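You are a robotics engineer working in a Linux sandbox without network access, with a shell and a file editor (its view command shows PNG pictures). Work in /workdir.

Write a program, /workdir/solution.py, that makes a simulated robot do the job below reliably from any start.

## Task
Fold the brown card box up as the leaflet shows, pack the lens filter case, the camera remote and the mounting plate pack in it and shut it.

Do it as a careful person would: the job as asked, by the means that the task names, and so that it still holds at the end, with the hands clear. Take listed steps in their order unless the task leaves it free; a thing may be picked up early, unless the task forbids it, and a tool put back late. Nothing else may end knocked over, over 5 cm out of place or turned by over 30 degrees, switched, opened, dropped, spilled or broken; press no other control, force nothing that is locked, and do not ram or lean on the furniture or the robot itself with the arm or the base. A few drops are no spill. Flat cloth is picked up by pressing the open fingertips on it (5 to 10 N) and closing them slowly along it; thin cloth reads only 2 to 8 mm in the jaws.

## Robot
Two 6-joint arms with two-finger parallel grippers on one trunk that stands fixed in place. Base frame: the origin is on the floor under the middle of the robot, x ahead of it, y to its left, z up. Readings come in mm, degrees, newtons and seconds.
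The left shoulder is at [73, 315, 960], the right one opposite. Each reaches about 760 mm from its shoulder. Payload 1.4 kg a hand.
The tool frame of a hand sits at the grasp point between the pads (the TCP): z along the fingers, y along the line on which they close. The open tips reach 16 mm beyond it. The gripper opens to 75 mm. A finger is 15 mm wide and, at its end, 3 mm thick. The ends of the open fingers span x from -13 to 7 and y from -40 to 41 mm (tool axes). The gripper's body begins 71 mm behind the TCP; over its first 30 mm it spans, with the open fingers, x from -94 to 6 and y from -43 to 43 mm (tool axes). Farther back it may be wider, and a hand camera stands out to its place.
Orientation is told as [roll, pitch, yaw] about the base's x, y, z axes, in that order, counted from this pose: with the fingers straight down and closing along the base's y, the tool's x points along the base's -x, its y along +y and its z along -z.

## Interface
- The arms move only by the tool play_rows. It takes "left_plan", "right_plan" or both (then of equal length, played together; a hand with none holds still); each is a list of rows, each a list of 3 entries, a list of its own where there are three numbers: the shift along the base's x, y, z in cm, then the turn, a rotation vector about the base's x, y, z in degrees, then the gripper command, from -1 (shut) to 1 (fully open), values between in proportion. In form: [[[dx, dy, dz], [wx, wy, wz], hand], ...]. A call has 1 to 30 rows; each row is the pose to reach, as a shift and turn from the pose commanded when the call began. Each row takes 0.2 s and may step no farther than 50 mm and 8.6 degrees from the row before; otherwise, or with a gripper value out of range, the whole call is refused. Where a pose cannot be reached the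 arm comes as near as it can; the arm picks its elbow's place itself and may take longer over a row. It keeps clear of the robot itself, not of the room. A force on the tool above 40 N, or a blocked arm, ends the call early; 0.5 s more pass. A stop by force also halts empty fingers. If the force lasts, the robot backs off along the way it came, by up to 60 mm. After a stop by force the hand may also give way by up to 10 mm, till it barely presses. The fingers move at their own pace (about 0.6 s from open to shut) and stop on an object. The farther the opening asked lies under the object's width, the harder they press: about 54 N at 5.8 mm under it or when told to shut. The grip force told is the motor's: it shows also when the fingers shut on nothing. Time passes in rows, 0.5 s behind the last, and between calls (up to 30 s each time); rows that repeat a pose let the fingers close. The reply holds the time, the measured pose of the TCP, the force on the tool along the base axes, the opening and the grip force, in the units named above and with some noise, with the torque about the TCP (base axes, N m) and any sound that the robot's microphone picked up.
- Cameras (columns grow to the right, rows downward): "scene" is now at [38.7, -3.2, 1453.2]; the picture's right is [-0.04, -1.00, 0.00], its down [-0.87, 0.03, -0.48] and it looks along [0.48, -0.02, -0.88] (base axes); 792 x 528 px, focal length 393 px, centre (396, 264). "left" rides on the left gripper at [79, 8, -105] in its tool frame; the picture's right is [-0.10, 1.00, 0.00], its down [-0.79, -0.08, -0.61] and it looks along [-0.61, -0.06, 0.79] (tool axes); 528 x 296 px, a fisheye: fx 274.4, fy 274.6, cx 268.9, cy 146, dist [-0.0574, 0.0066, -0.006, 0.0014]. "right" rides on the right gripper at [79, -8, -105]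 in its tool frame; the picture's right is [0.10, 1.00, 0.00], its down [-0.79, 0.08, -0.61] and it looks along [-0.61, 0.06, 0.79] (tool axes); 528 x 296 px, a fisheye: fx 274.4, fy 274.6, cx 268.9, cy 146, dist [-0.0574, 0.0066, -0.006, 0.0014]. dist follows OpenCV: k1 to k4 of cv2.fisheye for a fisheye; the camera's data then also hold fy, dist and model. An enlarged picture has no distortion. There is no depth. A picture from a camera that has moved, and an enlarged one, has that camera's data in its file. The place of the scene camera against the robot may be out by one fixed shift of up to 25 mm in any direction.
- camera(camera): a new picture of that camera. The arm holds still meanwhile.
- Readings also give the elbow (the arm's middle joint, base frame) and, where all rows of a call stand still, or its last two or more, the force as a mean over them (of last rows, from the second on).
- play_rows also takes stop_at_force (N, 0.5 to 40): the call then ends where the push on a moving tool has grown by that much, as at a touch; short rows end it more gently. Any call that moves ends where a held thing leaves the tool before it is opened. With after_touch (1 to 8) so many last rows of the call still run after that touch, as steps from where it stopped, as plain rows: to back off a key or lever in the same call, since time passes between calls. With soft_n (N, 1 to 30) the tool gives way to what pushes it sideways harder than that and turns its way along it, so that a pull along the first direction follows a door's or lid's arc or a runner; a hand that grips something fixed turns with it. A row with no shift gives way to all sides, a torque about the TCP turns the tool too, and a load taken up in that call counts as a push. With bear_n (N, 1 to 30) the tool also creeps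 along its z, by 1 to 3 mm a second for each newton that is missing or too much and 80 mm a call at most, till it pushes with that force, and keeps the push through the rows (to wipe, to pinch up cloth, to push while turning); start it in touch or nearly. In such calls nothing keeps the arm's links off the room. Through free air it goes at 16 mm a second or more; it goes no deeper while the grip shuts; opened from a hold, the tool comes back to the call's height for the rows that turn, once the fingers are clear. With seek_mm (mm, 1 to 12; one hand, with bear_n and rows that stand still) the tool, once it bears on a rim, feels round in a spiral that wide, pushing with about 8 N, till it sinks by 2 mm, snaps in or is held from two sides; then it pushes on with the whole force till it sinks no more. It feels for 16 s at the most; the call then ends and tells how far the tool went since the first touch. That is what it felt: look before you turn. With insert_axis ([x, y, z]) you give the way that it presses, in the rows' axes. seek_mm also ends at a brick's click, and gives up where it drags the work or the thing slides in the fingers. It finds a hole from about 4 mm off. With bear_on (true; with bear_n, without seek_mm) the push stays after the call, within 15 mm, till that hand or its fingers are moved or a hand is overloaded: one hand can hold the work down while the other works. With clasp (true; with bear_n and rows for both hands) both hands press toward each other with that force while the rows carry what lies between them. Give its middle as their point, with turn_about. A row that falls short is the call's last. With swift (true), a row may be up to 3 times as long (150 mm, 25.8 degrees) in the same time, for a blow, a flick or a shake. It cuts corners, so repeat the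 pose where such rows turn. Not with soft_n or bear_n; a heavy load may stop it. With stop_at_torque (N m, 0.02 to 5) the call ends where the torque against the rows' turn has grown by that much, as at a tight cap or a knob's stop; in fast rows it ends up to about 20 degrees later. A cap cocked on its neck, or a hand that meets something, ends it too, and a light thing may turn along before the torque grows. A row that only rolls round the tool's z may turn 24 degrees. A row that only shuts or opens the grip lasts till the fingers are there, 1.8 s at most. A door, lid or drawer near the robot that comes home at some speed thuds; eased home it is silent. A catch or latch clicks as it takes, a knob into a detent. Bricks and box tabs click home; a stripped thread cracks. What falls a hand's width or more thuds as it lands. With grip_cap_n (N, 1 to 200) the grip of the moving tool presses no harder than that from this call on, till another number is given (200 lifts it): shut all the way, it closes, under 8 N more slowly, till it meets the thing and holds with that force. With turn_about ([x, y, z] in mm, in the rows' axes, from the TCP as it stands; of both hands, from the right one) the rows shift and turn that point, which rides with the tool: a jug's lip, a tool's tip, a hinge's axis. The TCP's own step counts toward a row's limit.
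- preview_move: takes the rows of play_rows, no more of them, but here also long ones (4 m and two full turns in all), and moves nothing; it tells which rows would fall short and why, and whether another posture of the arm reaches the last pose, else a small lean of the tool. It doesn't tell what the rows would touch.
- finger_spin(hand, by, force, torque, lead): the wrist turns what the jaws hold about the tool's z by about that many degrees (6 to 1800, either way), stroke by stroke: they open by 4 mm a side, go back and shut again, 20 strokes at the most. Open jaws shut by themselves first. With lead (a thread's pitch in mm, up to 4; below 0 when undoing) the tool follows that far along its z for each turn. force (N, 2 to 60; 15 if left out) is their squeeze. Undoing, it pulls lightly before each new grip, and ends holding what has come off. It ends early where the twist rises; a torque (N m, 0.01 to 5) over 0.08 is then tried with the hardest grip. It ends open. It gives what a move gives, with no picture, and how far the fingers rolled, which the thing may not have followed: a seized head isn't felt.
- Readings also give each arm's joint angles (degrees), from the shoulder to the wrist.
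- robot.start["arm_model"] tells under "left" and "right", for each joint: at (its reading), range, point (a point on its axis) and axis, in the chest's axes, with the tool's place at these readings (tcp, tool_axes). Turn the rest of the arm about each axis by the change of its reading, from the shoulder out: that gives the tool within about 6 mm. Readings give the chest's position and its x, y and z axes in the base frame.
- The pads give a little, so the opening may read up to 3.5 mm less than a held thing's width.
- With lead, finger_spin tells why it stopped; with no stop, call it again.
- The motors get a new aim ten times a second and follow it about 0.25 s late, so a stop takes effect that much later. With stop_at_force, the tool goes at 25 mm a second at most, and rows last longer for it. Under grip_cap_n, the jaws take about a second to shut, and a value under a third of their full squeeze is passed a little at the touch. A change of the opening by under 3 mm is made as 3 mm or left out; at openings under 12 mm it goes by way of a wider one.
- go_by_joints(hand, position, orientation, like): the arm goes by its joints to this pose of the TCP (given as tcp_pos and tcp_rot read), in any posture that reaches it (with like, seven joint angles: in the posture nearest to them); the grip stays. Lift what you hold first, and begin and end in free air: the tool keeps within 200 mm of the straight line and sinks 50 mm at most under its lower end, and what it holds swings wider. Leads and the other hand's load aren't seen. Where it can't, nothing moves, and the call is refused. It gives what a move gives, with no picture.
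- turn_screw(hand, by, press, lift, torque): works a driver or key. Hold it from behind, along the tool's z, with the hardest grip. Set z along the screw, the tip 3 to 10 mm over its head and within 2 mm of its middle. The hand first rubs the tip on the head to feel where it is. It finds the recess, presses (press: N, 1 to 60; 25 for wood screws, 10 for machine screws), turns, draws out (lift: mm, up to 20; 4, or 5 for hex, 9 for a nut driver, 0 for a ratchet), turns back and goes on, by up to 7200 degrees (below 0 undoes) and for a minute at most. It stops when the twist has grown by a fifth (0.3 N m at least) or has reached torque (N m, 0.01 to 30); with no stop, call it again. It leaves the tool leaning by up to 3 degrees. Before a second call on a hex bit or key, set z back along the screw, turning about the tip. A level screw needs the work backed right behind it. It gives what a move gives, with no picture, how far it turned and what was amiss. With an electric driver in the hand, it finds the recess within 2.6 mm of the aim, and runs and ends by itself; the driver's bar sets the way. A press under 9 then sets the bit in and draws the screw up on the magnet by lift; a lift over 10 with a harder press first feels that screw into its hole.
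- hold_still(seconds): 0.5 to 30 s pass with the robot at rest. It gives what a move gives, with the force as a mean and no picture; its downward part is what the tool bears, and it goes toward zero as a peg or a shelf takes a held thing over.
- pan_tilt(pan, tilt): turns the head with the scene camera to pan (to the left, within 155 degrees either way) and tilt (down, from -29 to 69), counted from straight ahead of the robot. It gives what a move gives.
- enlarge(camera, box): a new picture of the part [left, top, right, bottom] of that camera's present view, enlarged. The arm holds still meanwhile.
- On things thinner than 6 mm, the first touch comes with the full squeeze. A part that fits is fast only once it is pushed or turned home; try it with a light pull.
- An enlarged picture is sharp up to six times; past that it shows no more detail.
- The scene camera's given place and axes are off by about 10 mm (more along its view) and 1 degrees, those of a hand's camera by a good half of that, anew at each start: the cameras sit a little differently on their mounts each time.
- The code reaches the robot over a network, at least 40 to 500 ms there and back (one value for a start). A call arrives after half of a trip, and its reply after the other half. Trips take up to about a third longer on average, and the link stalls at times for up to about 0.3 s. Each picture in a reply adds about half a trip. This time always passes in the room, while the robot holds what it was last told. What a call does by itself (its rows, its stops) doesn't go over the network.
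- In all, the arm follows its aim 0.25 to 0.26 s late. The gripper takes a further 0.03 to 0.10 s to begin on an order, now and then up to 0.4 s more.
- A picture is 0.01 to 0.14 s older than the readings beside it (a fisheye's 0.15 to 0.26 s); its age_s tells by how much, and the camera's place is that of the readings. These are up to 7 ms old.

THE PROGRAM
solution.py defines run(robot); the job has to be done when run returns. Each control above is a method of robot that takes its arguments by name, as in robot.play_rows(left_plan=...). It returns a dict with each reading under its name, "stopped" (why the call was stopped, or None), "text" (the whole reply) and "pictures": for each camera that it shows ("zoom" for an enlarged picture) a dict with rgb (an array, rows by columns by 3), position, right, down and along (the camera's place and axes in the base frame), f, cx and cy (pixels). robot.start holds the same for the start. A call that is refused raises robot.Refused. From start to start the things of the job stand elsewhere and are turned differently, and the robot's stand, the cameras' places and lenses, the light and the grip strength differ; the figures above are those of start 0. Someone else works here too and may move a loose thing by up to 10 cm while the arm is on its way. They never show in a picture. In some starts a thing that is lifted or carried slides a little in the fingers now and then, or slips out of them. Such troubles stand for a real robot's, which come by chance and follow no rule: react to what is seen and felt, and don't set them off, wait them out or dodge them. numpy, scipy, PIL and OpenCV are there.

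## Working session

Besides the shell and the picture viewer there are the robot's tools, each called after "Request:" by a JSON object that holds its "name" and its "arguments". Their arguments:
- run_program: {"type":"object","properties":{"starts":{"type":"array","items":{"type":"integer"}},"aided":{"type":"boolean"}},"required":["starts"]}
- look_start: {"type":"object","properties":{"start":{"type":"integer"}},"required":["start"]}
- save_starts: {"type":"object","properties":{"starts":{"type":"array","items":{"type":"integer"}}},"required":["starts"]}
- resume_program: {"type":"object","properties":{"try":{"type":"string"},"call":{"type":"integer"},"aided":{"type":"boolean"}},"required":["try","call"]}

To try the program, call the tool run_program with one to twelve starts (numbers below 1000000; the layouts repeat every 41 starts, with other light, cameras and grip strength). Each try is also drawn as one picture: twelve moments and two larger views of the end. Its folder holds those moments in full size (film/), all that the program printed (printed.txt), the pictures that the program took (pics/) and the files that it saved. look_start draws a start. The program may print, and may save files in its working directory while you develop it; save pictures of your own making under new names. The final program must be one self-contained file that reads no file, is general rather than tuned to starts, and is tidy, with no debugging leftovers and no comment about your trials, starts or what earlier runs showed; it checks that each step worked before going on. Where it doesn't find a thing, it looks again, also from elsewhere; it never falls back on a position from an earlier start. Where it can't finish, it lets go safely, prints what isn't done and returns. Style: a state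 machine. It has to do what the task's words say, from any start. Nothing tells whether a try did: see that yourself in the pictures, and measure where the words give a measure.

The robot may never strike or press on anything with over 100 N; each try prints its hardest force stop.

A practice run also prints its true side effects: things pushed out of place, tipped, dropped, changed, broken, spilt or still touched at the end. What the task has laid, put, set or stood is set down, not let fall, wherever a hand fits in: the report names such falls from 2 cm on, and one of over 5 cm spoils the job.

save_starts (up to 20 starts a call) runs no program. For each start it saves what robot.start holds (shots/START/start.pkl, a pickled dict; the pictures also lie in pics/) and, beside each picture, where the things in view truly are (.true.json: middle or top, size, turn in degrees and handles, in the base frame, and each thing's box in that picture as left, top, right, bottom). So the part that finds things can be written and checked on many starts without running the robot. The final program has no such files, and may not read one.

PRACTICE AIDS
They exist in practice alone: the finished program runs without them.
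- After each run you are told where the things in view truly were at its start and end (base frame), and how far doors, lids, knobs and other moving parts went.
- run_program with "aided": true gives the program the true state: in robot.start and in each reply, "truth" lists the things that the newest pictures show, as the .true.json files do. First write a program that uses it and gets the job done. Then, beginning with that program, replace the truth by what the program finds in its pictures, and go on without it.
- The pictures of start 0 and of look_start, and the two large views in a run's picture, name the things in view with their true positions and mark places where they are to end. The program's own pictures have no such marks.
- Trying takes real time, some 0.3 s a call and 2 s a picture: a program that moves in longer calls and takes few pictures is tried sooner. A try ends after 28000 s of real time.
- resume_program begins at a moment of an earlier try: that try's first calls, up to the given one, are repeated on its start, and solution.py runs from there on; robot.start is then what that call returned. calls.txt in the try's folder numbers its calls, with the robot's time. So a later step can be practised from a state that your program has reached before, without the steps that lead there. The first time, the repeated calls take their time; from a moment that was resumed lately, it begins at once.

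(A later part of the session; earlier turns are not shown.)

```bash
cd /workdir && cat src/e_skills.py | head -c 29000
```

```text
# ---------------------------------------------------------------------------------------------
# Folding
# ---------------------------------------------------------------------------------------------

LEANS = (0, 10, -10, 20, -20, 30, -30)
IN_REACH = 32


def easiest(options, costs):
    index = int(np.argmin(costs))
    return options[index], float(costs[index])


class Hands:
    """The single moves of the job. Each starts from the box as it was last seen."""

    def __init__(self, rig):
        self.rig = rig
        self.failed_grips = []

    def plane(self, hand, place, name, shift=0, side=1, lean=0):
        _, point, inward, _ = PANELS[name]
        inward = place.vector(*inward)
        return Plane(self.rig, hand, place.point(*point) + np.cross(UP, inward) * shift, inward, side, lean)

    def choose(self, hand, name, stages, leans=LEANS, play=None, load=None, edge=0):
        """The easiest way (shift, side, lean) for a hand to work at a crease, and its cost.

        Stages pair places of the box with fingertip poses (u, z, roll) that are needed there.
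        A load (u, force) is pressed down in the last of these. The panel's rim, where the hand
        meets it, should lie beyond the x of an edge.
        """
        ways = [(shift * side, side, lean) for shift in np.linspace(*(play or PLAY[name]), 5)
                for side in (1, -1) for lean in leans]
        costs = np.zeros(len(ways))
        for place, keys in stages:
            planes = [self.plane(hand, place, name, *way) for way in ways]
            tips, axes = map(np.array, zip(*(plane.keys(keys) for plane in planes)))
            costs = np.maximum(costs, strain(hand, tips, axes))
        if load:
            force = 4 * planes[0].inward - load[1] * UP
            at = np.array([plane.point(load[0], 0) for plane in planes])
            costs += np.maximum(0, sag(hand, tips[:, -1], axes[:, -1], force, at) - 15)
        costs += [3 * max(0, edge - plane.point(-DEPTH[name], 0)[0]) for plane in planes]
        return easiest(ways, costs + [abs(shift) / 50 + 0.15 * abs(lean) for shift, _, lean in ways])

    def pressing_axes(self, hand, tips, bodies, along, strict=3):
        """Tool axes for shut fingers on the card, with the hand's width along a direction."""
        options = [(frame(-body, turn(2, yaw) @ along), strict * abs(sind(yaw)) + 3 * index)
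                   for index, body in enumerate(bodies) for yaw in range(0, 360, 15)]
        axes = np.array([[option] * len(tips) for option, _ in options])
        costs = strain(hand, np.array(tips), axes) + [extra for _, extra in options]
        return easiest(options, costs)[0][0]

    def drag(self, start, goal, table_edge):
        """Slide the flat blank under two fingertips."""
        spots = {}
        for hand, b in zip(HANDS, (110, -200)):
            short = max(table_edge + 35, 290) - min(place.point(0, b)[0] for place in (start, goal))
            spots[hand] = (np.clip(short, -20, 70), b)
        axes = {}
        for hand, out in zip(HANDS, (1, -1)):
            tips = [place.point(*spots[hand], z) for place in (start, goal) for z in (3, 70)]
            bodies = [vec(-back, 0.35 * out, 1) for back in (0, 0.25, 0.5)]
            axes[hand] = self.pressing_axes(hand, tips, bodies, vec(0, out, 0))

        def both(tips, press=0, pulls=dict.fromkeys(HANDS, 0)):
            return {hand: [aim(hand, tip, axes[hand], 0, pulls[hand] - UP * press) for tip in tips[hand]]
                    for hand in HANDS}

        def over(places, z):
            return {hand: [place.point(*spots[hand], z) for place in places] for hand in HANDS}

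        for hand, poses in both(over([start], 60)).items():
            self.rig.travel(hand, poses[0])
        self.rig.move(**both(over([start], 14)), rest=1, grip_cap_n=200)
        self.rig.move(**both(over([start], 1), 5), step=10)
        ways = {hand: goal.point(*spot) - start.point(*spot) for hand, spot in spots.items()}
        headings = {hand: way / max(length(way), 15) for hand, way in ways.items()}
        ends = {hand: self.rig.tip(hand) + ways[hand] + 8 * headings[hand] for hand in HANDS}
        pulls = {hand: 3.5 * headings[hand] for hand in HANDS}
        places = [start.towards(goal, share) for share in (0.25, 0.5, 0.75, 1)]
        for _ in range(4):
            self.rig.move(**both(over(places, 1), 5, pulls), step=15, rest=1)
            short = {hand: (ends[hand] - self.rig.tip(hand)) * (1, 1, 0) for hand in HANDS}
            if max(map(length, short.values())) < 6:
                break
            places = [goal]
            pulls = {hand: pulls[hand] + short[hand] / max(6, length(short[hand]) / 2) for hand in HANDS}
        tips = {hand: self.rig.tip(hand) for hand in HANDS}
        self.rig.move(**both({hand: [tips[hand]] for hand in HANDS}, 3))
        self.rig.move(**both({hand: [tips[hand] + UP * z for z in (10, 20, 80)] for hand in HANDS}))

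    def carry(self, box, goal):
        """Slide the box by a side that stands."""
        options = []
        for name in ("near", "far"):
            angle = box.angles[name]
            if angle > 60:
                keys = [(*(vec(0, 1.5) + r * ray(angle)), angle - 90) for r in (37, 100)]
                for hand in HANDS:
                    way, cost = self.choose(hand, name, [(box.place, keys), (goal, keys)], play=(-35, 35))
                    options.append((cost, hand, name, way))
        _, hand, name, way = min(options)
        angle = box.angles[name]

        def pose(place, height, width):
            return self.plane(hand, place, name, *way).pose(*(vec(0, 1.5) + height * ray(angle)), angle - 90, width)

        self.rig.travel(hand, pose(box.place, 100, 40))
        self.rig.move(**{hand: [pose(box.place, 80, 40), pose(box.place, 37, 40)]}, rest=1)
        self.rig.move(**{hand: [jaws(0)]}, rest=1, grip_cap_n=200)
        path = [pose(box.place.towards(goal, share), 37, 0) for share in np.linspace(0, 1, 7)[1:]]
        self.rig.move(**{hand: path}, step=20, swing=5, rest=1)
        self.rig.settle(hand, path[-1])
        self.rig.move(**{hand: [jaws(30), pose(goal, 100, 30)]})

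    def hold(self, hand, place, a, b, press, lean=(0, 0), pull=0):
        """Pin the card to the table with shut fingers, the hand leaning by angles along a and b."""
        tip = place.point(a, b, CARD)
        body = place.vector(*np.tan(np.radians(lean)), 1)
        axes = self.pressing_axes(hand, [tip], [body], place.vector(1, 0), 25)
        self.rig.travel(hand, aim(hand, tip + 100 * UP, axes))
        self.rig.move(**{hand: [aim(hand, tip + 75 * UP, axes, 0), aim(hand, tip + 15 * UP, axes, 0)]},
                      rest=1, grip_cap_n=200)
        self.rig.move(**{hand: [aim(hand, tip, axes, 0, -2 * UP),
                                aim(hand, tip, axes, 0, place.vector(0, pull, -press))]}, step=12)
        return hand, tip, axes

    def unhold(self, hold):
        hand, tip, axes = hold
        self.rig.move(**{hand: [aim(hand, tip + lift, axes, 0) for lift in (10 * UP, 50 * UP - 65 * axes[:, 2])]}, step=20)

    def pry(self, box, name, hand, table_edge, offset):
        """Start a panel that lies flat: one fingertip pins its crease, the other levers its edge."""
        depth, press = DEPTH[name], 20
        keys = ((-30, 0, -4), (-26, 10, 18), (-23, 18, 38))
        way, _ = self.choose(hand, name, [(box.place, keys)], load=(15, press), edge=table_edge + 20)
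        plane = self.plane(hand, box.place, name, *way)
        width, middle, roll = min(75, depth + 22), 2 - depth / 2 + offset + 3 * min(0, plane.inward[0]), -3.0

        def flat(z, width, force):
            return plane.pose(middle, z, roll, width, push=(0, -force), at=(middle, 0))

        plane.arrive(flat(70, width, 0), flat(15, width, 0), times=2)
        plane.go(flat(1.5, width, 2), flat(1.5, width, 0.6 * press), step=12)
        z = np.clip(plane.where()[1], -10, 10)
        gain, former = 0.07, 0
        for _ in range(5):
            plane.go(flat(z, width, 0.8 * press))
            centre = plane.pressure_centre()
            if -26 < centre < 4:
                break
            gain *= 0.6 if centre * former < 0 else 1
            former, roll = centre, roll + gain * (-11 - centre)
        plane.go(flat(z, depth + 5, 0.8 * press), grip_cap_n=30)
        plane.level = roll

        def lever(roll, shift, push):
            return plane.pose(u, z, roll, depth - 15, width / 2, (push, -press), (u + shift, 0))

        for roll, squeeze in ((4, 8), (12, 10), (21, 12), (30, 13), (38, 14)):
            width = plane.width()
            u, z = plane.where(width / 2)
            lead = [lever(0, -width / 2, 0), lever(0, -width / 3, 1), lever(1, -width / 6, 2)] if roll == 4 else []
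            plane.go(*lead, lever(roll, min(roll, 23) * 13 / press, 3), swing=3, grip_cap_n=squeeze)
            if self.rig.squeeze(hand) < 2 and plane.width() < depth - 8:
                break
        width = plane.width()
        plane.go(plane.pose(u, z, 0.8 * roll, 75, width / 2, (0, -5), (u, 0)),
                 plane.pose(u, z + 8, 0.3 * roll, 75, width / 2), plane.pose(u, 70, 0, 75, 37.5), step=20, swing=6)

    def pinch(self, plane, depth, angle):
        """Shut the jaws on a panel that has left the table; this stands it upright between them."""
        width = min(75, depth * cosd(angle) + 22)
        z = 0 if angle < 35 else depth * sind(angle) - 22
        bite = depth * sind(angle) - z
        middle = width / 2 - depth * cosd(angle) - 13
        plane.arrive(plane.pose(middle, 90, 0, width), plane.pose(middle, max(z + 15, 15), 0, width))
        if z:
            plane.go(plane.pose(middle, z + 1.5, 0, width))
        else:
            plane.go(*[plane.pose(middle, 1.5, 0, width, push=(0, -force), at=(middle, 0)) for force in (2, 5)],
                     step=12)
            plane.bias = plane.bias + UP * np.clip(plane.where()[1] - 1.5, -8, 8)
        touch = bite / np.tan(np.radians(min(angle, 85)))
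        poses = []
        for width, lead in [(w, w + 5) for w in np.arange(touch + 4, 12, -5)] + [(0, 10), (0, 5), (0, 0)]:
            now = max(angle, atand(bite, lead))
            u = min(lead, touch) / 2 - depth * cosd(now)
            poses.append(plane.pose(u, 1.5 + depth * sind(now) - bite, 0, width, push=(0, -4), at=(u / 2, 0)))
        plane.go(*poses, rest=1)
        if 1 < plane.width() < 8:
            return True
        plane.go(jaws(40), plane.pose(0, 100, 0, 40))
        return False

    @staticmethod
    def crease_under(plane):
        """Where the pinched panel's crease is (u), and how far above it the fingertips are."""
        u, z = plane.where()
        radius = (z - 1.5) / cosd(plane.roll())
        return u - radius * sind(plane.roll()), radius

    def fold_over(self, box, name, hand, goal):
        """Pinch a panel, slide the box to the goal by it, and fold it so far that it rests upright."""
        depth = DEPTH[name]
        r = depth - 20
        for peak in (48, 44, 40):
            stages = [(box.place, ((-25, 0, 0), (0, r, 0), (0, 90, 0))),
                      (goal, ((0, r, 0), (0, 90, 0), (r * sind(peak), r * cosd(peak), peak)))]
            way, cost = self.choose(hand, name, stages, leans=LEANS[:5])
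            if cost < IN_REACH:
                break
        plane = self.plane(hand, box.place, name, *way)
        if not self.pinch(plane, depth, box.angles[name]):
            return False
        foot, radius = self.crease_under(plane)
        floor = plane.bias[2]

        def roll(place, angle, press, moment, out=0, width=0):
            plane = self.plane(hand, place, name, *way)
            plane.bias = UP * floor
            u, z = vec(foot, 1.5) + (radius - floor + out) * ray(90 + angle)
            return plane.pose(u, z, angle, width, push=(0, -press), at=(foot + 1000 * moment / max(press, 1), 0))

        if not box.place.near(goal, 1, 1):
            path = [roll(box.place.towards(goal, share), 0, 0, 0) for share in np.linspace(0, 1, 5)]
            plane.go(*path, step=20, swing=5, rest=1)
        plane.go(*[roll(goal, angle, 4, 0.2) for angle in np.linspace(0, peak, 7)[1:]], rest=1)
        self.rig.wait(5.5)
        held = 1 < plane.width() < 8 and plane.roll() > peak - 15
        rest = (76 + peak) * 0.63 - 90
        plane.go(*[roll(goal, angle, 1, 0) for angle in np.linspace(peak, rest, 5)[1:]],
                 jaws(30), roll(goal, rest, 0, 0, 45, 30))
        return held

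    def flatten(self, box, name, hand, peak):
        """Press a standing panel far over, between a fingertip on the card and one behind it."""
        depth, press, shove = DEPTH[name], 17, 5
        u = min(69 - depth * cosd(box.angles[name]), depth + 8)
        keys = ((u - 37, 0, 0), (u - 37, 80, 0), (u - 32, 22, 32), (u - 10, 10, 32))
        way, _ = self.choose(hand, name, [(box.place, keys)], load=(u - 5, press))
        plane = self.plane(hand, box.place, name, *way)
        tips, axes = plane.keys(keys)
        press *= min(1, 18.5 / sag(hand, tips[-1], axes[-1], 4 * plane.inward - press * UP, plane.point(u - 5, 0)))
        z = 3

        def pose(roll, width, force, back=0, push=0):
            return plane.pose(u, z, roll, width, width / 2, (push, -force), (u - back, 0))

        plane.arrive(plane.pose(u, 85, 0, 75, 37.5), plane.pose(u, 75, 0, 75, 37.5))
        plane.go(plane.pose(u, 15, 0, 75, 37.5), pose(4, 75, 2), pose(4, 75, 7), step=20)
        u, z = plane.where(37.5)
        plane.bias = vec(0, 0, 0)
        touch = vec(0, 1.5) + min(35, depth - 15) * ray(peak) + 1.5 * ray(peak - 90)
        width, roll = np.hypot(u - touch[0], touch[1] - 4), atand(touch[1] - 4, u - touch[0])
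        if roll > 32:
            slope = np.tan(np.radians(180 - peak))
            width, roll = (u * slope - 1) / (sind(32) + cosd(32) * slope), 32
        plane.go(pose(4, 75, press), pose(32, 70, press, 0, shove / 2),
                 *[pose(32, w, press, 8, shove) for w in np.linspace(70, width + 6, 6)[1:]], swing=5, rest=1)
        plane.go(pose(roll, width, press, 10, shove / 2), rest=2)
        self.rig.wait(5)
        u = plane.where(plane.width() / 2)[0]
        plane.go(pose(roll, width + 6, 0.7 * press, 5), pose(25, 50, 8), pose(15, 72, 6), pose(8, 75, 3),
                 plane.pose(u - 3, z + 15, 3, 75, 37.5), plane.pose(u - 10, 85, 0, 75, 37.5), step=20)

    def turn_ear(self, box, name):
        """Pinch an ear from above and twist it round its crease."""
        side_name, point, inward, _ = PANELS[name]
        sign, stand = np.sign(point[0]), box.angles[side_name]
        corner = box.place.point(sign * HALF, point[1], CARD / 2)
        straight = -box.place.vector(*inward)
        start, peak = max(20, box.angles[name]), 151

        def directions(tilt, angle):
            up = box.place.vector(sign * cosd(tilt), 0, sind(tilt))
            return up, straight * cosd(angle) + box.place.vector(-sign * sind(tilt), 0, cosd(tilt)) * sind(angle)

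        def target(way, angle, height, free=False):
            side, lean, tilt = way
            up, out = directions(tilt, angle)
            axes = frame(out * sind(lean) - up * cosd(lean), out * side)
            if not free:
                return corner + up * height + out * 40, axes
            true_up, out = directions(stand, angle if angle > 40 else angle / 3)
            return corner + true_up * 45 + up * (height - 45) + out * 40, axes

        ways = [(side, lean, tilt) for side in (1, -1) for lean in LEANS[:5] for tilt in (78, 85, 92, 99)]
        keys = ((start, 85, True), (start, 35), (peak / 2, 35), (peak, 35), (75, 85, True))
        tips, axes = (np.array([[target(way, *key)[part] for key in keys] for way in ways]) for part in (0, 1))
        margins = inverse_kinematics("left", tips - axes @ TIP, axes)[1].min(-1)
        way, _ = easiest(ways, [0.3 * (abs(lean) + abs(tilt - 85)) for _, lean, tilt in ways] - np.minimum(margins, 15))

        def pose(angle, height, width, press=0, free=False):
            return aim("left", *target(way, angle, height, free), width, -press * UP)

        self.rig.travel("left", pose(start, 85, 36, free=True))
        self.rig.move(left=[pose(start, 80, 36, free=True)], rest=1)
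        self.rig.move(left=[pose(start, 37, 36, free=True)], rest=1)
        self.rig.move(left=[jaws(0), pose(start, 37, 0)], grip_cap_n=200)
        self.rig.move(left=[pose(angle, 37, 0, 2) for angle in np.linspace(start, peak, 19)[1:]], swing=8.2, rest=1)
        self.rig.wait(5)
        rest = (peak - 14) * 0.64
        self.rig.move(left=[pose(angle, 37, 0) for angle in np.linspace(peak, rest, 8)[1:]], swing=8.2)
        self.rig.move(left=[jaws(28), pose(rest, 85, 28, free=True)])

    def lift_front(self, box):
        """Pinch the inner wall and swing the front wall up by it, so that both stay half folded."""
        plane = self.plane("left", box.place, "inner", side=-1)
        if not self.pinch(plane, DEPTH["inner"], box.angles["inner"]):
            return False
        radius = self.crease_under(plane)[1]
        hold = self.hold("right", box.place, -25, -18, 18, lean=(-8, -32), pull=3)
        plane = self.plane("left", box.place, "front", side=-1)

        def pose(angle, roll, force, width=0):
            edge = vec(0, 1.5) + WALL * ray(angle)
            return plane.pose(*(edge + radius * ray(90 + roll)), roll, width, push=force * ray(angle + 90), at=edge)

        plane.go(*[pose(angle, 25 * angle / 85, 4.5) for angle in (10, 20, 30, 40, 55, 70, 85)], step=15)
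        self.rig.wait(3)
        plane.go(pose(70, 15, 2), pose(52, 0, 0), rest=1)
        plane.go(jaws(30), pose(52, 0, 0).raised(45, 30))
        self.unhold(hold)
        return True

    def roll_front(self, box):
        """Stand the front wall up, roll the inner wall over the ears and press its tabs home."""
        hold = self.hold("right", box.place, 0, -15, 18, lean=(-5, -25), pull=3)
        plane = self.plane("left", box.place, "front", -42, side=-1)
        self.rig.travel("left", plane.straddle(-110, 100, -30, 72))
        plane.go(plane.straddle(-110, 100, -30, 72), plane.straddle(-115, 45, -68, 72),
                 plane.straddle(-100, 32, -68, 72), rest=1, grip_cap_n=200)
        plane.bias = self.rig.settle("left", plane.straddle(-100, 32, -68, 72))
        poses = [plane.straddle(u, 32, -68, 72, (force, 0)) for u, force in ((-50, 2), (-20, 2.5), (-2.5, 4))]
        poses += [plane.span(on_inner_wall(fold, 52), vec(-3, 34), (3, min(-2, -4.5 * sind(fold))))
                  for fold in (50, 65, 80, 90, 100)]
        plane.go(*poses, step=22, swing=6, rest=1)
        plane.go(*[plane.span(vec(*inner), vec(-5, z), (0, -force), inner)
                   for inner, z, force in (((48, 46), 30, 8), ((46, 36), 24, 12), ((44, 24), 18, 12))], step=12, rest=2)
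        plane.go(plane.span(vec(44, 10), vec(-3, 10), (0, -6), (40, 8)), rest=2)
        plane.go(*[plane.span(vec(u, 12), vec(-1.5, 12), (0, -2)) for u in (36, 30, 24, 18, 14)], rest=2)
        clicked = self.seat_tabs(plane)
        self.unhold(hold)
        return clicked

    def seat_tabs(self, plane):
        """Bear down on the wall's top with the fingers' roots while the tips squeeze the wall's foot."""
        def pose(lean, z, width, force):
            plane.lean = -lean
            tip, axes = plane.point(3.4, z) + plane.bias, plane.axes(0)
            return aim("left", tip, axes, width, -force * UP, tip + axes @ vec(-90, 0, -87))

        self.rig.sounds = ""
        plane.go(*[pose(lean, 12, 15, 4) for lean in (12, 18, 24)], swing=4, rest=2)
        for force in (20, 25):
            plane.go(pose(24, 16, 15, 12), pose(24, 16, 15, 12), pose(24, 16, 15, force), rest=3)
            for width in (8, 15, 0):
                plane.go(pose(24, 16, width, force), rest=5)
            if "click" in self.rig.sounds:
                break
        plane.go(pose(24, 20, 30, 0), rest=1)
        plane.go(pose(10, 100, 30, 0))
        return "click" in self.rig.sounds

    def plane_for(self, hand, place, name, poses, sides=(1, -1)):
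        """The plane in which a hand reaches all that poses(plane) gives most easily."""
        leans = LEANS + (40, -40)
        planes = [self.plane(hand, place, name, 0, side, lean) for side in sides for lean in leans]
        rows = [poses(plane) for plane in planes]
        axes = np.array([[pose.axes for pose in row] for row in rows])
        tips = np.array([[pose.position for pose in row] for row in rows]) + axes @ TIP
        return easiest(planes, strain(hand, tips, axes) + [0.15 * abs(plane.lean) for plane in planes])[0]

    def raise_back(self, box):
        """Lift the lid by its flap, then push it on from below until the back wall is upright."""
        flap, top = box.angles["flap"], 58
        rest = (top - 22) * 0.55
        hold = self.hold("left", box.place, 0, 25, 12, lean=(0, 25))

        def by_flap(plane, angle, out, width, force=0):
            bend = min(0.42 * angle, 8)
            tip = on_lid(angle - bend, bend, LID) + out * ray(angle + flap)
            return plane.pose(*tip, 0.92 * angle + flap - 90, width, push=force * ray(angle + 90))

        def from_below(plane, angle, force=0, slip=0):
            tip = on_lid(angle, 0, LID + slip, -2) - 42 * ray(max(angle, 44))
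            return plane.pose(*tip, 0.4 * max(0, angle - 44) - 65, 0, push=force * ray(angle + 90))

        def from_behind(plane, angle, force=0):
            return plane.pose(*on_lid(90, angle, 135, -4), -45, 0, push=force * ray(180 + angle))

        if box.angles["back"] + box.angles["lid"] < 17:
            keys = ((0, 80), (0, 26), (25, 26), (top, 26), (20, 75))
            plane = self.plane_for("right", box.place, "back", lambda p: [by_flap(p, *key, 0) for key in keys])
            plane.arrive(by_flap(plane, 0, 80, 40), by_flap(plane, 0, 70, 40))
            plane.go(by_flap(plane, 0, 26, 40), rest=1)
            plane.go(jaws(0), rest=2)
            plane.go(*[by_flap(plane, angle, 26, 0, 1.5) for angle in np.linspace(0, top, 9)[1:]], step=25, rest=5)
            plane.go(*[by_flap(plane, angle, 26, 0) for angle in np.linspace(top, rest, 4)[1:]], step=25)
            plane.go(jaws(30), by_flap(plane, rest, 75, 30))
        else:
            rest = box.angles["back"] + box.angles["lid"]
        plane = self.plane_for("right", box.place, "back",
                               lambda p: [from_below(p, angle) for angle in (rest - 5, 50, 90)] + [from_behind(p, 30)])
        edge = on_lid(rest, 0, LID)
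        self.rig.travel("right", plane.pose(*(edge + (-50, 80)), -10, 0))
        plane.go(plane.pose(*(edge + (-50, 0)), -55, 0), plane.pose(*(edge + (-20, -40)), -65, 0),
                 from_below(plane, rest - 4), rest=1)
        plane.go(*[from_below(plane, angle, 1.2, 0.08 * (angle - rest)) for angle in np.linspace(rest, 90, 8)], step=25)
        plane.go(from_behind(plane, 12, 2.5), from_behind(plane, 24, 2), from_behind(plane, 32, 1.5), rest=10)
        plane.go(from_behind(plane, 15), *[from_below(plane, angle) for angle in (90, 75, 60)],
                 plane.pose(-170, 220, -20, 0))
        self.unhold(hold)

    def shut_lid(self, box):
        """The right hand brings the lid over, the left hand tucks its flap in, the right presses it home."""
        def behind(plane, angle, forward=0, down=0):
            wall, start, way = vec(-1.5, 48), on_lid(90, angle, 0, -5.5), ray(90 + angle)
            along = way @ (wall - start)
            lid = start + way * (along + np.sqrt(along**2 - length(wall - start)**2 + 73**2))
            return plane.span(lid, wall, (forward, -down), lid)

        def stop(angle, forward):
            pose = behind(back, angle)
            tip = back.point(-1.5, 48)
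            return aim("right", pose.position + pose.axes @ TIP, pose.axes, pose.width, back.inward * forward, tip)

        def over(plane, angle, distance, width, slant=36, push=(0, 0)):
            u, z = on_lid(90, angle, distance, -2)
            return plane.pose(2 * HALF - u, z, 90 - angle - slant, width, width / 2, push)

        front = self.plane_for("left", box.place, "front", lambda p: [
            p.straddle(-14, 100, 0, 36), p.straddle(-2, 30, 0, 10), p.straddle(-2, 30, -35, 36),
            p.straddle(-50, 100, -35, 36), over(p, 40, 150, 75, 50), over(p, 79, 120, 50)])
        back = self.plane_for("right", box.place, "back", lambda p: [
            p.straddle(-200, 28, -68, 30), p.straddle(-100, 28, -68, 50), behind(p, 20), behind(p, 90)])

        front.arrive(front.straddle(-14, 100, 0, 36), front.straddle(-14, 75, 0, 36))
        front.go(front.straddle(-14, 30, 0, 36))
        front.go(jaws(0), rest=4, grip_cap_n=15)
        lean_out = [front.straddle(-2, 30, roll, width, (force, 0))
                    for roll, width, force in ((-5, 14, 2), (-15, 22, 3), (-25, 30, 3), (-35, 36, 3))]
        if box.angles["lid"] > 28:
            front.go(*[front.straddle(-2, 30, roll, width) for roll, width in ((-15, 22), (-35, 36))])
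            lean_out = lean_out[-1:]
        back.arrive(back.straddle(-250, 110, -45, 30), back.straddle(-230, 28, -68, 30))
        back.go(back.straddle(-120, 28, -68, 40), back.straddle(-75, 35, -68, 60, (1, 0)),
                back.straddle(-40, 44, -68, 73, (2, 0)), behind(back, 20, 4), step=20, rest=1)
        front.go(*lean_out)
        back.go(*[behind(back, angle, 3, angle / 25) for angle in (30, 40, 50)], swing=6, rest=1)
        self.rig.move(right=[behind(back, 52, 0, 2.5)], left=[front.straddle(-2, 30, -35, 36)])
        front.go(front.straddle(-50, 100, -35, 36), front.straddle(-60, 190, -10, 75), front.straddle(0, 205, 0, 75))
        front.go(over(front, 54, 138, 75, 36), over(front, 62, 135, 75, 30, (0, -1)), step=15, rest=1)
        self.rig.move(left=[over(front, 63, 135, 62, 33, (1, -1)), over(front, 64, 128, 52, 36, (2, -1)),
                            over(front, 65, 122, 50, 36, (3.5, -1))],
                      right=[stop(54, 1), stop(54, 2), stop(54, 3.5)], step=8, rest=2)
        self.rig.move(left=[over(front, angle, 122, 50, 36, (3.5, -2)) for angle in (70, 75, 79)],
                      right=[stop(angle, 3.5) for angle in (58, 63, 68)], step=8, rest=2)
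        self.rig.move(left=[over(front, 79, 126, 62, 25, (1, -2))], right=[behind(back, 81, 1, 5)], swing=4, rest=1)
        front.go(over(front, 68, 135, 75, 25), front.straddle(-60, 150, -10, 75))
        back.go(behind(back, 86, 0, 8), behind(back, 92, 0, 15), swing=3, rest=10)
        back.go(behind(back, 90), behind(back, 88).raised(25), step=8, rest=1)
        self.rig.lift("right", 100)

    def press_lid(self, box):
        """Press a lid home whose flap has gone in part of the way."""
        tip = box.place.point(0, 45, CARD + WALL)
        axes = self.pressing_axes("left", [tip, tip + 90 * UP], [UP, vec(-0.3, 0.2, 1)], box.place.vector(1, 0))
        self.rig.travel("left", aim("left", tip + 110 * UP, axes))
        self.rig.move(left=[aim("left", tip + 70 * UP, axes, 0)], rest=2)
        self.rig.move(left=[aim("left", tip, axes, 0, -force * UP) for force in (2, 8)], step=8, rest=10)
        self.rig.move(left=[aim("left", tip + height * UP, axes, 0) for height in (10, 90)], step=15)

    def grips(self, name, item, obstacles, leans, skews=(0,)):
        """Planes in which a hand can take a thing across its width, each with its cost."""
        width, depth = ITEMS[name]
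        reach = min(75, width + 26) / 2 + 3
        ways = [(quarter + skew, side, lean, 0.25 * abs(skew) + 0.15 * abs(lean))
                for quarter in ((0, 90) if width == depth else (0,))
                for skew in skews for side in (1, -1) for lean in leans]
        result = []
        for hand in HANDS:
            planes = [Plane(self.rig, hand, item.origin, item.vector(cosd(yaw), sind(yaw)), side, lean)
                      for yaw, side, lean, _ in ways]
            tips, axes = map(np.array, zip(*(plane.keys(((0, 2, 0), (0, 40, 0), (0, 80, 0))) for plane in planes)))
            outline = np.vstack([grid((7, -20), (-reach, reach), [0]), HAND_BODY])
            points = tips[:, :1] + outline @ np.swapaxes(axes[:, 0], -1, -2)
            costs = strain(hand, tips, axes) + [way[-1] for way in ways] + 2 * obstacles(points).max(-1)
            for failed in self.failed_grips:
                if failed.hand == hand and length(failed.origin - item.origin) < 20:
                    costs += 10 * (angle_between(axes[:, 0], failed.axes(0)) < 15)
            result += zip(planes, costs)
        return sorted(result, key=lambda grip: grip[1])

    def reach_for(self, plane, name, roll=0):
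        """Hover where the hand's camera sees the thing ahead of the open fingers."""
        back = plane.along * plane.side * 20
        above, ready = (plane.pose(0, z + roll / 4, roll, min(75, ITEMS[name][0] + 26)) for z in (90, 60))
        self.rig.travel(plane.hand, above)
        plane.go(Pose(ready.position + back, ready.axes, ready.width), rest=2, grip_cap_n=200)

    
```

```bash
cd /workdir && cat src/e_skills.py | tail -c +29001; cat dev/hooks.py dev/check.py dev/snap.py tools/resume.py tools/Q tools/L tools/mk
```

```text
def pick(self, plane, name):
        """Go down round a thing until the fingertips feel the table, and take it."""
        width = min(75, ITEMS[name][0] + 26)
        plane.go(plane.pose(0, 34, 0, width), rest=1)
        plane.bias = self.rig.settle(plane.hand, plane.pose(0, 34, 0, width))
        plane.go(plane.pose(0, 14, 0, width), *[plane.pose(0, 0, 0, width, push=(0, -force)) for force in (2, 6)],
                 step=14)
        floor = plane.where()[1]
        if floor < 11:
            plane.go(plane.pose(0, floor + 2, 0, width), plane.pose(0, floor + 2, 0, 0), rest=5, grip_cap_n=30)
            if self.holds(plane.hand, name):
                plane.bias = plane.bias + UP * floor
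                return True
        plane.go(jaws(width), plane.pose(0, 80, 0, width))
        self.failed_grips.append(plane)
        return False

    def holds(self, hand, name):
        return abs(self.rig.width(hand) - ITEMS[name][0] + 1.5) < 5 and self.rig.squeeze(hand) > 5

    def put(self, source, target, name, height):
        """Carry the held thing at a height from one plane's origin to another's and set it down."""
        hand, width = source.hand, ITEMS[name][0] + 9
        target.bias = UP * source.bias[2]
        path = [source.pose(0, 25, 0, 0)]
        for share in np.linspace(0, 1, 6):
            path.append(self.aloft(source, target, share, height))
        path.append(target.pose(0, min(height, 75), 0, 0))
        for poses in (path[:2], path[2:]):
            source.go(*poses, rest=1)
            if not self.holds(hand, name):
                return False
        lead = self.rig.settle(hand, path[-1])
        target.bias = target.bias + lead * (1, 1, 0)
        target.go(target.pose(0, 14, 0, 0), step=15)
        target.go(target.pose(0, 1, 0, 0, push=(0, -4)), step=6, rest=1)
        z = target.where()[1] - source.bias[2] + lead[2]
        target.go(target.pose(0, min(z, 20), 0, 0), jaws(width), rest=3)
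        target.go(target.pose(0, 85, 0, width), step=20)
        return True

    @staticmethod
    def aloft(source, target, share, height):
        """A pose on the way between two planes, turning the way that the wrist allows."""
        ends = [plane.pose(0, height, 0, 0) for plane in (source, target)]
        low = [plane.pose(0, 60, 0, 0) for plane in (source, target)]
        joints = [inverse_kinematics(source.hand, pose.position, pose.axes)[0] for pose in low]
        axes = forward_kinematics(source.hand, joints[0] + share * (joints[1] - joints[0]))[3]
        tips = [pose.position + pose.axes @ TIP for pose in ends]
        tip = tips[0] + share * (tips[1] - tips[0])
        return aim(source.hand, tip, tilted_into_reach(source.hand, tip, axes), 0)

    def raking_way(self, item, shift, starts):
        """The easiest way (plane, roll, start) to slide a thing. Of the starts along the shift, the first is the best."""
        options = [(Plane(self.rig, hand, item.origin, unit(shift), side), roll, start)
                   for start in starts for hand in HANDS for side in (1, -1) for roll in (20, 35, 42, 50, 57)]
        costs = [strain(plane.hand, *plane.keys(((start - 8, 8, roll), (start, 70, roll), (start + length(shift), 8, roll))))
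                 + 0.2 * roll + 12 * starts.index(start) for plane, roll, start in options]
        return easiest(options, costs)[0]

    def rake(self, plane, roll, start, distance):
        """Press shut fingers on a thing that the jaws cannot take, or hook them over its edge, and slide it."""
        plane.go(plane.pose(start, 42, roll, 0), rest=2)
        plane.bias = self.rig.settle(plane.hand, plane.pose(start, 42, roll, 0))
        plane.go(plane.pose(start, ITEM_HEIGHT - 5, roll, 0, push=(0, -3)), step=8, rest=1)
        z = plane.where()[1]
        plane.go(plane.pose(start + distance, z, roll, 0, push=(1.5, -3)), step=12, rest=1)
        self.rig.lift(plane.hand, 70)


# ---- development hooks -----------------------------------------------------------------------
import pickle, time, sys
np.set_printoptions(precision=1,suppress=True,linewidth=220)
LOG=open('log.txt','w'); DATA=[]; TRUTH={}; FRESH=set(); GOT=set(); NCALL=[0]; RIG=[None]
def log(*a):
    print(*['%.1f'%x if isinstance(x,(float,np.floating)) else x for x in a],file=LOG,flush=True)
TN={'front wall':'front','wall top':'top','inner wall':'inner','back wall':'back','lid':'lid','lid flap':'flap'}
def note(r):
    if 'truth' in r: FRESH.clear()
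    for t in r.get('truth',[]):
        n=t['name'].replace('brown card box','').strip() or 'box'; TRUTH[n]=t; FRESH.add(n)
def tname(n,sign):
    if n in TN: return TN[n]
    w=n.split(); s='near' if (w[0]=='right')==(sign>0) else 'far'
    return s+{'side':'','lid':' wing','front':' front ear','back':' back ear'}[w[1]]
def true_box(rig,prior=None):
    t=TRUTH['box']; c=t['centre']; yaw=wrap(t['yaw']+180) if rig.sign>0 else -wrap(t['yaw'])
    a=dict(prior.angles) if prior else {}
    a.update({tname(n,rig.sign):t['now'] for n,t in TRUTH.items() if 'now' in t and (n in FRESH or not prior)})
    P=Place(c[0],c[1]*rig.sign,yaw); GOT.update(tname(n,rig.sign) for n in FRESH if 'now' in TRUTH[n]); direct={tname(n,rig.sign) for n in FRESH if 'now' in TRUTH[n]}
    for n in FRESH:
        if n.endswith('ear'):
            side=tname(n,rig.sign).split()[0]; v=np.array(TRUTH[n]['axis'])*(1,rig.sign,1)@P.axes; sg=-1 if side=='near' else 1
            ang=atand(v[2],sg*v[0]); ang=(ang+20)%180-20
            if side not in direct: a[side]=float(ang); GOT.add(side)
    return Box(P,a)
def true_items(rig):
    return {n:(Place(TRUTH[n]['centre'][0],TRUTH[n]['centre'][1]*rig.sign,TRUTH[n]['yaw']*rig.sign),TRUTH[n]['centre'][2]-748,TRUTH[n]['tilt']) for n in ITEMS if n in TRUTH}
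SHORT={'near':'n','far':'f','near front ear':'nf','far front ear':'ff','far back ear':'fb','near back ear':'nb','front':'c1','top':'c2','inner':'c3','near wing':'nw','far wing':'fw','flap':'fl','back':'c4','lid':'c5'}
def show(b,former=None):
    return '(%.0f,%.0f,%.0f) '%(b.place.x,b.place.y,b.place.yaw)+' '.join('%s=%.0f'%(s,b.angles[n]) for n,s in SHORT.items() if abs(b.angles[n]-(former.angles[n] if former else 0))>1.4)
_call=Rig.call
def call(self,control,**k):
    RIG[0]=self
    try: r=_call(self,control,**k)
    except self.robot.Refused as e:
        log('  !',NCALL[0],'REFUSED',sys._getframe(2).f_code.co_name,control,str(e)[:60]); raise
    NCALL[0]+=1; note(r)
    for l in r['text'].split('\n'):
        if not l.startswith(('clock','left_','right_','chest','head pan','taken','stops so far')) and 'joints allow' not in l and 'times; it has' not in l and l.strip():
            log('  !',NCALL[0],sys._getframe(2).f_code.co_name,sys._getframe(3).f_code.co_name,l.replace('; the commanded pose is now the measured one','').replace('approached as far as the arm can: ','')[:150])
    return r
Rig.call=call
def traced(cls,name,detail=False):
    f=getattr(cls,name)
    def g(self,*a,**k):
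        n=NCALL[0]; r=f(self,*a,**k)
        log(n,name,*[x if isinstance(x,(str,int,float)) else '(%.0f,%.0f,%.0f)'%(x.x,x.y,x.yaw) for x in a if isinstance(x,(str,int,float,Place))],*(['->',r] if isinstance(r,(bool,np.bool_)) else []),*WAY); WAY.clear(); return r
    setattr(cls,name,g)
WAY=[]
_choose=Hands.choose
def choose(self,*a,**k):
    r=_choose(self,*a,**k); WAY[:]=['[%.0f %d %d c%.0f]'%(*r[0],r[1])]; return r
Hands.choose=choose
for n in('drag','carry','pry','fold_over','flatten','turn_ear','lift_front','roll_front','raise_back','shut_lid','press_lid','pick','put','rake'):
    if hasattr(Hands,n): traced(Hands,n)


AIDED=lambda:'box' in TRUTH
def keep(tag,**info):
    DATA.append(dict(tag=tag,n=NCALL[0],sign=RIG[0].sign,truth=dict(TRUTH),fresh=set(FRESH),**info)); pickle.dump(DATA,open('data.pkl','wb'))
def pk(b): return (b.place.x,b.place.y,b.place.yaw,dict(b.angles))
def after(cls,name):
    def deco(fn):
        f=getattr(cls,name)
        def g(self,*a,**k):
            r=f(self,*a,**k); fn(self,r,*a,**k); return r
        setattr(cls,name,g)
    return deco
OFF=[None]; LASTQ=[0]; LASTV=[None]
def mine(P):
    T,M=OFF[0]; p=M.world(T.local(P.origin)); return Place(p[0],p[1],P.yaw+M.yaw-T.yaw)
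@after(Eyes,'enlarged')
def _(s,v,*a): LASTV[0]=NCALL[0]
@after(BoxFit,'quality')
def _(s,q,b):
    LASTQ[0]=q
    if q<=.5: log('  lowq %.2f'%q,show(b))
@after(Eyes,'survey')
def _(s,b):
    log('survey',NCALL[0],show(b),'edge',s.table_edge,'sign',s.rig.sign,'colours',np.round(s.colours,2).tolist())
    for h,c in s.cameras.items(): log('  ',h,int(np.any(c.weights,axis=(1,2)).sum()),len(c.views),c.errors)
    if AIDED(): OFF[0]=(true_box(s.rig).place,b.place); log('   true',show(true_box(s.rig)))
    keep('survey',box=pk(b),head=(s.head.position,s.head.axes,s.head.focal,s.head.centre),colours=s.colours,background=s.background.astype(np.float16),edge=s.table_edge,errors={h:c.errors for h,c in s.cameras.items()},told={h:[(p.position,p.axes) for p in c.poses] for h,c in s.cameras.items()})
    cv2.imwrite('room.png',np.uint8(np.clip(s.room*3,0,255))[::-1,::-1])
@after(Eyes,'box')
def _(s,b,former,goal,expected):
    err=''
    if AIDED():
        GOT.clear(); T=true_box(s.rig,b); T.place=mine(T.place); e=T.place.local(b.place.origin)[:2]; ey=wrap(b.place.yaw-T.place.yaw)
        err=' '.join('%s:%.0f'%(k,T.angles[n]) for n,k in SHORT.items() if abs(b.angles[n]-T.angles[n])>(2.4 if 'wing' in n else 3.4) and n not in('top',) and not(n=='inner' and b.angles['front']>80))
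        if length(e)>2.5 or abs(ey)>1: err+=' POS %s %.1f'%(e,ey)
        if TRUTH['box']['tilt']: err+=' tilt %s'%TRUTH['box']['tilt']
    log('   ',NCALL[0],show(b,former),*(['q%.2f'%LASTQ[0]] if LASTQ[0]<.65 else []),*(['| true',err] if err else []))
    keep('box',prior=pk(former),goal=goal and (goal.x,goal.y,goal.yaw),expected=expected,now=pk(b),true=pk(T) if AIDED() else None)
WAS={}
def cmp_item(s,n,P,tag):
    t=''
    if AIDED() and OFF[0] and n in TRUTH:
        T,z,tilt=true_items(s.rig)[n]; T=mine(T); d=length(T.origin-P.origin) if P else 0
        if P and (d>4 or abs(wrap(T.yaw-P.yaw,90))>5) or not P or z>5 or tilt: t='| true (%.0f,%.0f,%.0f) z%d tilt%d'%(T.x,T.y,T.yaw,z,tilt)
    if t or not P or n not in WAS or length(WAS[n].origin-P.origin)>5: log('   ',NCALL[0],tag,n.split()[-1],'(%.0f,%.0f,%.0f)'%(P.x,P.y,P.yaw) if P else None,t)
    if P: WAS[n]=P
@after(Eyes,'items')
def _(s,r,box):
    for n,P in r.items(): cmp_item(s,n,P,'items')
@after(Eyes,'item')
def _(s,r,n,near,box,hand=None):
    if hand or not r: cmp_item(s,n,r,'hover' if hand else 'zoom')
    if hand: keep('hover',name=n,near=(near.x,near.y,near.yaw),hand=hand,told=(s.rig.told(hand).position,s.rig.told(hand).axes))
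_run=run
def run(robot):
    note(robot.start)
    try: _run(robot)
    except Exception:
        import traceback; log(traceback.format_exc()); raise
    log('end',NCALL[0],'clock',RIG[0].reading['clock'],*([show(true_box(RIG[0]))]+['%s %s z%d t%d'%(n.split()[-1],true_box(RIG[0]).place.local(P.origin)[:2],z,t) for n,(P,z,t) in true_items(RIG[0]).items()] if AIDED() else []))
SC=[]
def snap(rig,P,w):
    p=SC[0]; d=P*(1,rig.sign,1)-p['position']; z=d@p['along']; u,v=p['cx']+p['f']*d@p['right']/z,p['cy']+p['f']*d@p['down']/z; h=w/2*p['f']/z
    rig.call('enlarge',camera='scene',box=[int(u-h),int(v-h*2/3),int(u+h),int(v+h*2/3)])
def begin(robot,mirror=False):
    note(robot.start); rig=Rig(robot)
    if mirror: rig.mirror()
    SC.append(rig.call('camera',camera='scene')['pictures']['scene']); return rig,Hands(rig)
def watch(rig,B,at,w,hands=HANDS,pics=True):
    def wrapit(name):
        f=getattr(Rig,name)
        def g(self,*a,**k):
            r=f(self,*a,**k)
            if pics: snap(rig,B.place.point(*at),w)
            log(NCALL[0],name,sys._getframe(2 if name=='move' and sys._getframe(1).f_code.co_name=='go' else 1).f_lineno,*[x for h in hands for x in(h[0],B.place.local(rig.tip(h)),rig.width(h),B.place.axes.T@rig.force(h),np.round(rig.read(h,'joint angles')).astype(int).tolist())],show(true_box(rig,B),B) if pics else '')
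            return r
        setattr(Rig,name,g)
    wrapit('move'); wrapit('travel')
#!/usr/bin/env python3
# resume.py run call state [extra files] : build a solution.py that goes on from a moment of a try
import sys,pickle,zlib,base64,subprocess,cv2,numpy as np
d,n,state=sys.argv[1],int(sys.argv[2]),sys.argv[3]
D=pickle.load(open(f'/workdir/runs/{d}/data.pkl','rb'))
S=[e for e in D if e['tag']=='survey'][-1]; B=[e for e in D if e['tag']=='box' and e['n']<=n]
room=cv2.imread(f'/workdir/runs/{d}/room.png',0)[::-1,::-1]
st=dict(S,room=np.ascontiguousarray(room),background=np.int8(np.round(S['background'].astype(float)*20)),now=B[-1]['now'] if B else S['box'],truth0=S['truth'],truth=B[-1]['truth'] if B else S['truth']); st.pop('told')
open('/workdir/dev/_resume.py','w').write('''
import zlib,base64
ST=pickle.loads(zlib.decompress(base64.b64decode(%r)))
def restore(robot):
    job=Job(robot); rig,eyes=job.rig,job.eyes; RIG[0]=rig; NCALL[0]=%d
    if ST['sign']<0: rig.mirror()
    eyes.head=View(eyes.picture('scene'),rig.sign); eyes.head.position,eyes.head.axes=ST['head'][:2]
    for h in HANDS:
        c=eyes.cameras[h]=HandCamera(h,View(eyes.picture(h),rig.sign),rig.told(h)); c.errors=ST['errors'][h]; rig.arms[h]=c.arm(c.errors)
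    eyes.colours,eyes.table_edge=ST['colours'],ST['edge']; eyes.background=np.float32(ST['background'])/20; eyes.room=ST['room']/3.0
    job.box=Box(Place(*ST['now'][:3]),ST['now'][3]); job.places=work_places(eyes.table_edge); job.state=%r
    if 'truth' in robot.start and 'box' in ST['truth0']:
        now=dict(TRUTH); TRUTH.update(ST['truth0']); OFF[0]=(true_box(rig).place,Place(*ST['box'][:3])); TRUTH.update(ST['truth']); TRUTH.update(now)
    DATA.append(dict(ST,told=None,truth=ST['truth0'],background=np.float16(eyes.background))); cv2.imwrite('room.png',ST['room'][::-1,::-1])
    return job
def _run(robot):
    job=restore(robot)
    (experiment if 'experiment' in globals() else Job.run)(job)
'''%(base64.b64encode(zlib.compress(pickle.dumps(st))).decode(),n,state))
subprocess.run(['/workdir/tools/mk','dev/check.py','dev/_resume.py',*sys.argv[4:]])
#!/usr/bin/env python3
# Q [run number] [starts] : condensed logs
import sys,glob,re
runs=sorted(glob.glob('/workdir/runs/[0-9]*_start*'))
num=sys.argv[1] if len(sys.argv)>1 and sys.argv[1]!='-' else runs[-1].split('/')[-1][:3]
for d in [r for r in runs if r.split('/')[-1].startswith(num)]:
    s=d.split('start')[-1]
    if sys.argv[2:] and s not in sys.argv[2:]: continue
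    try: L=open(d+'/log.txt').read().split('\n')
    except: continue
    out=[]; seen=set()
    ab={'drag':'D','carry':'C','pry':'p','fold_over':'F','flatten':'fl','turn_ear':'','lift_front':'LF','roll_front':'RF','raise_back':'RB','shut_lid':'SH','press_lid':'PL','pick':'pk','put':'put','rake':'RAKE'}
    for l in L:
        w=l.split()
        if not w: continue
        if w[0]=='survey': out.append('S%s edge%s%s'%(w[2],w[w.index('edge')+1][:3],' MIRROR' if 'sign -1' in l else ''))
        elif w[0] in('left','right'):
            if int(w[1])<16: out.append('%s views %s'%(w[0],w[1]))
        elif w[0]=='true': pass
        elif w[0]=='!':
            t=' '.join(w[2:])
            if 'click, click' in t: continue
            t=re.sub(r'\(the readings.*|\(1 is at the shoulder\)|the force on the tool passed its limit at|hand|and 0.0 degrees|\(row \d+:','',t); t=re.sub(r'\s+',' ',t)
            k=re.sub(r'\d+','',t)
            if k not in seen: out.append('{%s %s}'%(w[1],t.replace('go ','')[:95]))
            seen.add(k)
        elif w[0]=='end': out.append('\n  '+re.sub(r' (nf|ff|fb|nb)=\d+','',re.sub(r'\s+',' ',l)))
        elif w[0].isdigit() and len(w)>1 and w[1] in ab:
            t=ab[w[1]]
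            if w[1] in('pick','put'): t+=':'+[x for x in w if x in('case','remote','pack')][0]+(w[-3] if w[1]=='put' and w[-3]=='30' else '')
            if 'False' in l: t+='@%s=FALSE'%w[0]
            if t: out.append(t)
        elif w[0].isdigit() and len(w)>1 and w[1] in('items','hover','zoom'):
            m=re.search(r'\((-?\d+),(-?\d+),.*true \((-?\d+),(-?\d+),.*z(-?\d+) tilt(\d+)',l)
            if m:
                x,y,X,Y,z,t=map(int,m.groups())
                if (x-X)**2+(y-Y)**2>64 or t>3:
                    k=(w[2],x//5,y//5,X//5,Y//5)
                    if k not in seen: out.append('<'+' '.join(w)+'>')
                    seen.add(k)
            elif 'None' in l: out.append('<'+' '.join(w)+'>')
        elif w[0].isdigit() and len(w)>1 and w[1].startswith('('):
            a,_,t=l.partition('| true'); est=dict(x.split('=') for x in a.split() if '=' in x)
            bad=[x for x in t.split() if ':' in x and x.split(':')[0] in est and abs(int(x.split(':')[1])-int(est[x.split(':')[0]]))>5]
            m=re.search(r'POS \[\s*(\S+)\s+(\S+?)\s*\] (\S+)',t)
            if m and (abs(float(m[1]))>4 or abs(float(m[2]))>4 or abs(float(m[3]))>1.5): bad.append(m[0])
            if 'tilt' in t: bad.append(t[t.index('tilt'):])
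            q=[x for x in a.split() if x.startswith('q')]
            if est or bad or q: out.append(','.join(['%s=%s'%kv for kv in est.items()]+q)+('(TRUE@%s %s)'%(w[0],' '.join(bad)) if bad else ''))
        else: out.append('\n  '+l[:160])
    print('##',s,' '.join(out))
#!/bin/bash
# L [start] : log of the newest run
cd /workdir; d=$(ls -d runs/*start$1* | tail -1); [ -n "$1" ] && d=$(ls -d runs/*start$1 runs/*start$1_* 2>/dev/null | sort | tail -1); echo $d; cut -c1-230 $d/log.txt
#!/bin/bash
# mk files... : source parts + hooks + experiment
cd /workdir; cat src/[a-z]_*.py dev/hooks.py "$@" > solution.py; python3 -m py_compile solution.py
```

```bash
cd /workdir && ls runs | tail -14 && for s in 22 14 39; do tools/L $s | grep -n -B3 -A14 lift_front | cut -c1-200; done
```

```text
080_start37
080_start38
083_start10
083_start11
083_start13
083_start14
083_start18
083_start22
083_start25
083_start26
083_start3
083_start38
083_start39
083_start4
40-291 pry inner left 312.0 0 [-0 -1 0 c9]
41-    307 (401,133,13) c3=18 | true nf:87
42-    310 items pack (437,-385,12) | true (440,-388,-168) z0 tilt0
43:310 lift_front -> True
44-    326 (402,129,13) c1=44 c3=48 | true c3:45 nw:0
45-    329 items case (603,394,58) | true (601,395,63) z0 tilt0
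46-  ! 343 go seat_tabs left hand out of reach, row 1 (row 1: the arm can't take that pose from this posture; short by 0.0 mm and 3.0 degrees)
47-  ! 344 go seat_tabs stopped in row 3 (left hand): the force on the tool passed its limit at 47 N (the readings are from after the stop)
48-  ! 347 go seat_tabs left hand out of reach, row 1 (row 1: the arm can't take that pose from this posture; short by 0.0 mm and 4.0 degrees)
49-  ! 348 go seat_tabs stopped in row 3 (left hand): the force on the tool passed its limit at 47 N (the readings are from after the stop)
50-329 roll_front -> False
51-    354 (396,131,10) f=78 c1=56 c2=14 c3=80 | true nf:87 ff:87 c1:52 c3:72 nw:0
52-    357 items pack (437,-385,192) | true (440,-388,-168) z0 tilt0
53-  ! 364 go roll_front stopped in row 17 (left hand): the held thing left the tool
54-  ! 370 go seat_tabs stopped in row 4 (left hand): the held thing left the tool
55-  ! 373 go seat_tabs left hand out of reach, row 1 (row 1: the arm can't take that pose from this posture; short by 0.0 mm and 5.0 degrees)
56-  ! 374 go seat_tabs stopped in row 3 (left hand): the force on the tool passed its limit at 45 N (the readings are from after the stop)
57-  ! 379 go seat_tabs heard: click, click
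31-296 pry inner left 192.0 0 [-0 -1 0 c8]
32-    313 (381,142,11) f=73 c3=18
33-  ! 321 go pinch stopped in row 3 (left hand): the held thing left the tool
34:316 lift_front -> True
35-    333 (381,142,11) c1=46 c3=46
36-336 roll_front -> False
37-    361 (381,142,11) n=90 f=86 c1=92 c3=80 | true nf:90
38-  ! 371 go roll_front stopped in row 17 (left hand): the held thing left the tool
39-  ! 385 go seat_tabs heard: click, click
40-364 roll_front -> True
41-    390 (387,136,12) f=88 nf=94 ff=92 | true nf:90
42-393 carry (450,50,-13) [35 -1 -30 c89]
43-    401 (453,51,-13) f=90 | true nf:90
44-401 pry near wing right 192.0 0 [25 -1 10 c11]
45-    418 (453,51,-13) ff=91 nw=12 | true nf:90
46-421 pry near wing right 192.0 0 [25 -1 10 c11]
47-    440 (451,51,-14) nw=22 | true nf:90
48-443 fold_over near wing right (450,50,-13) -> True [-25 1 -20 c15]
46-    381 (402,146,11) f=80 c3=12
47-384 pry inner left 222.0 0 [-0 -1 0 c8]
48-    400 (401,149,11) f=77 c3=16
49:403 lift_front -> True
50-    419 (402,145,11) c1=45 c3=44
51-  ! 440 go seat_tabs left hand out of reach, row 1 (row 1: the arm can't take that pose from this posture; short by 0.0 mm and 5.0 degrees)
52-  ! 441 go seat_tabs stopped in row 3 (left hand): the force on the tool passed its limit at 45 N (the readings are from after the stop)
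53-422 roll_front -> False
54-    447 (400,148,10) n=80 f=80 c1=56 c2=12 c3=89 | true c1:52 c3:73
55-450 roll_front -> False
56-  lowq 0.06 (225,278,74) n=60 f=60 nf=86 ff=90 fb=64 nb=88 c1=20 fw=26
57-  lowq 0.13 (366,514,-2) n=78 f=60 nf=86 ff=90 fb=90 nb=88 c1=59 fw=23
58-  lowq 0.12 (367,514,-2) n=78 f=60 nf=86 ff=67 fb=90 nb=88 c1=60 fw=24
59-end 477 clock 633.6 (333,401,-4) n=90 f=90 nf=89 ff=89 fb=86 nb=86 c1=82 c2=-3 c3=125 c4=-3 case [47.9 89.6] z0 t0 remote [-67.8  95.5] z0 t0 pack [  25.8 -813.2] z0 t0
```

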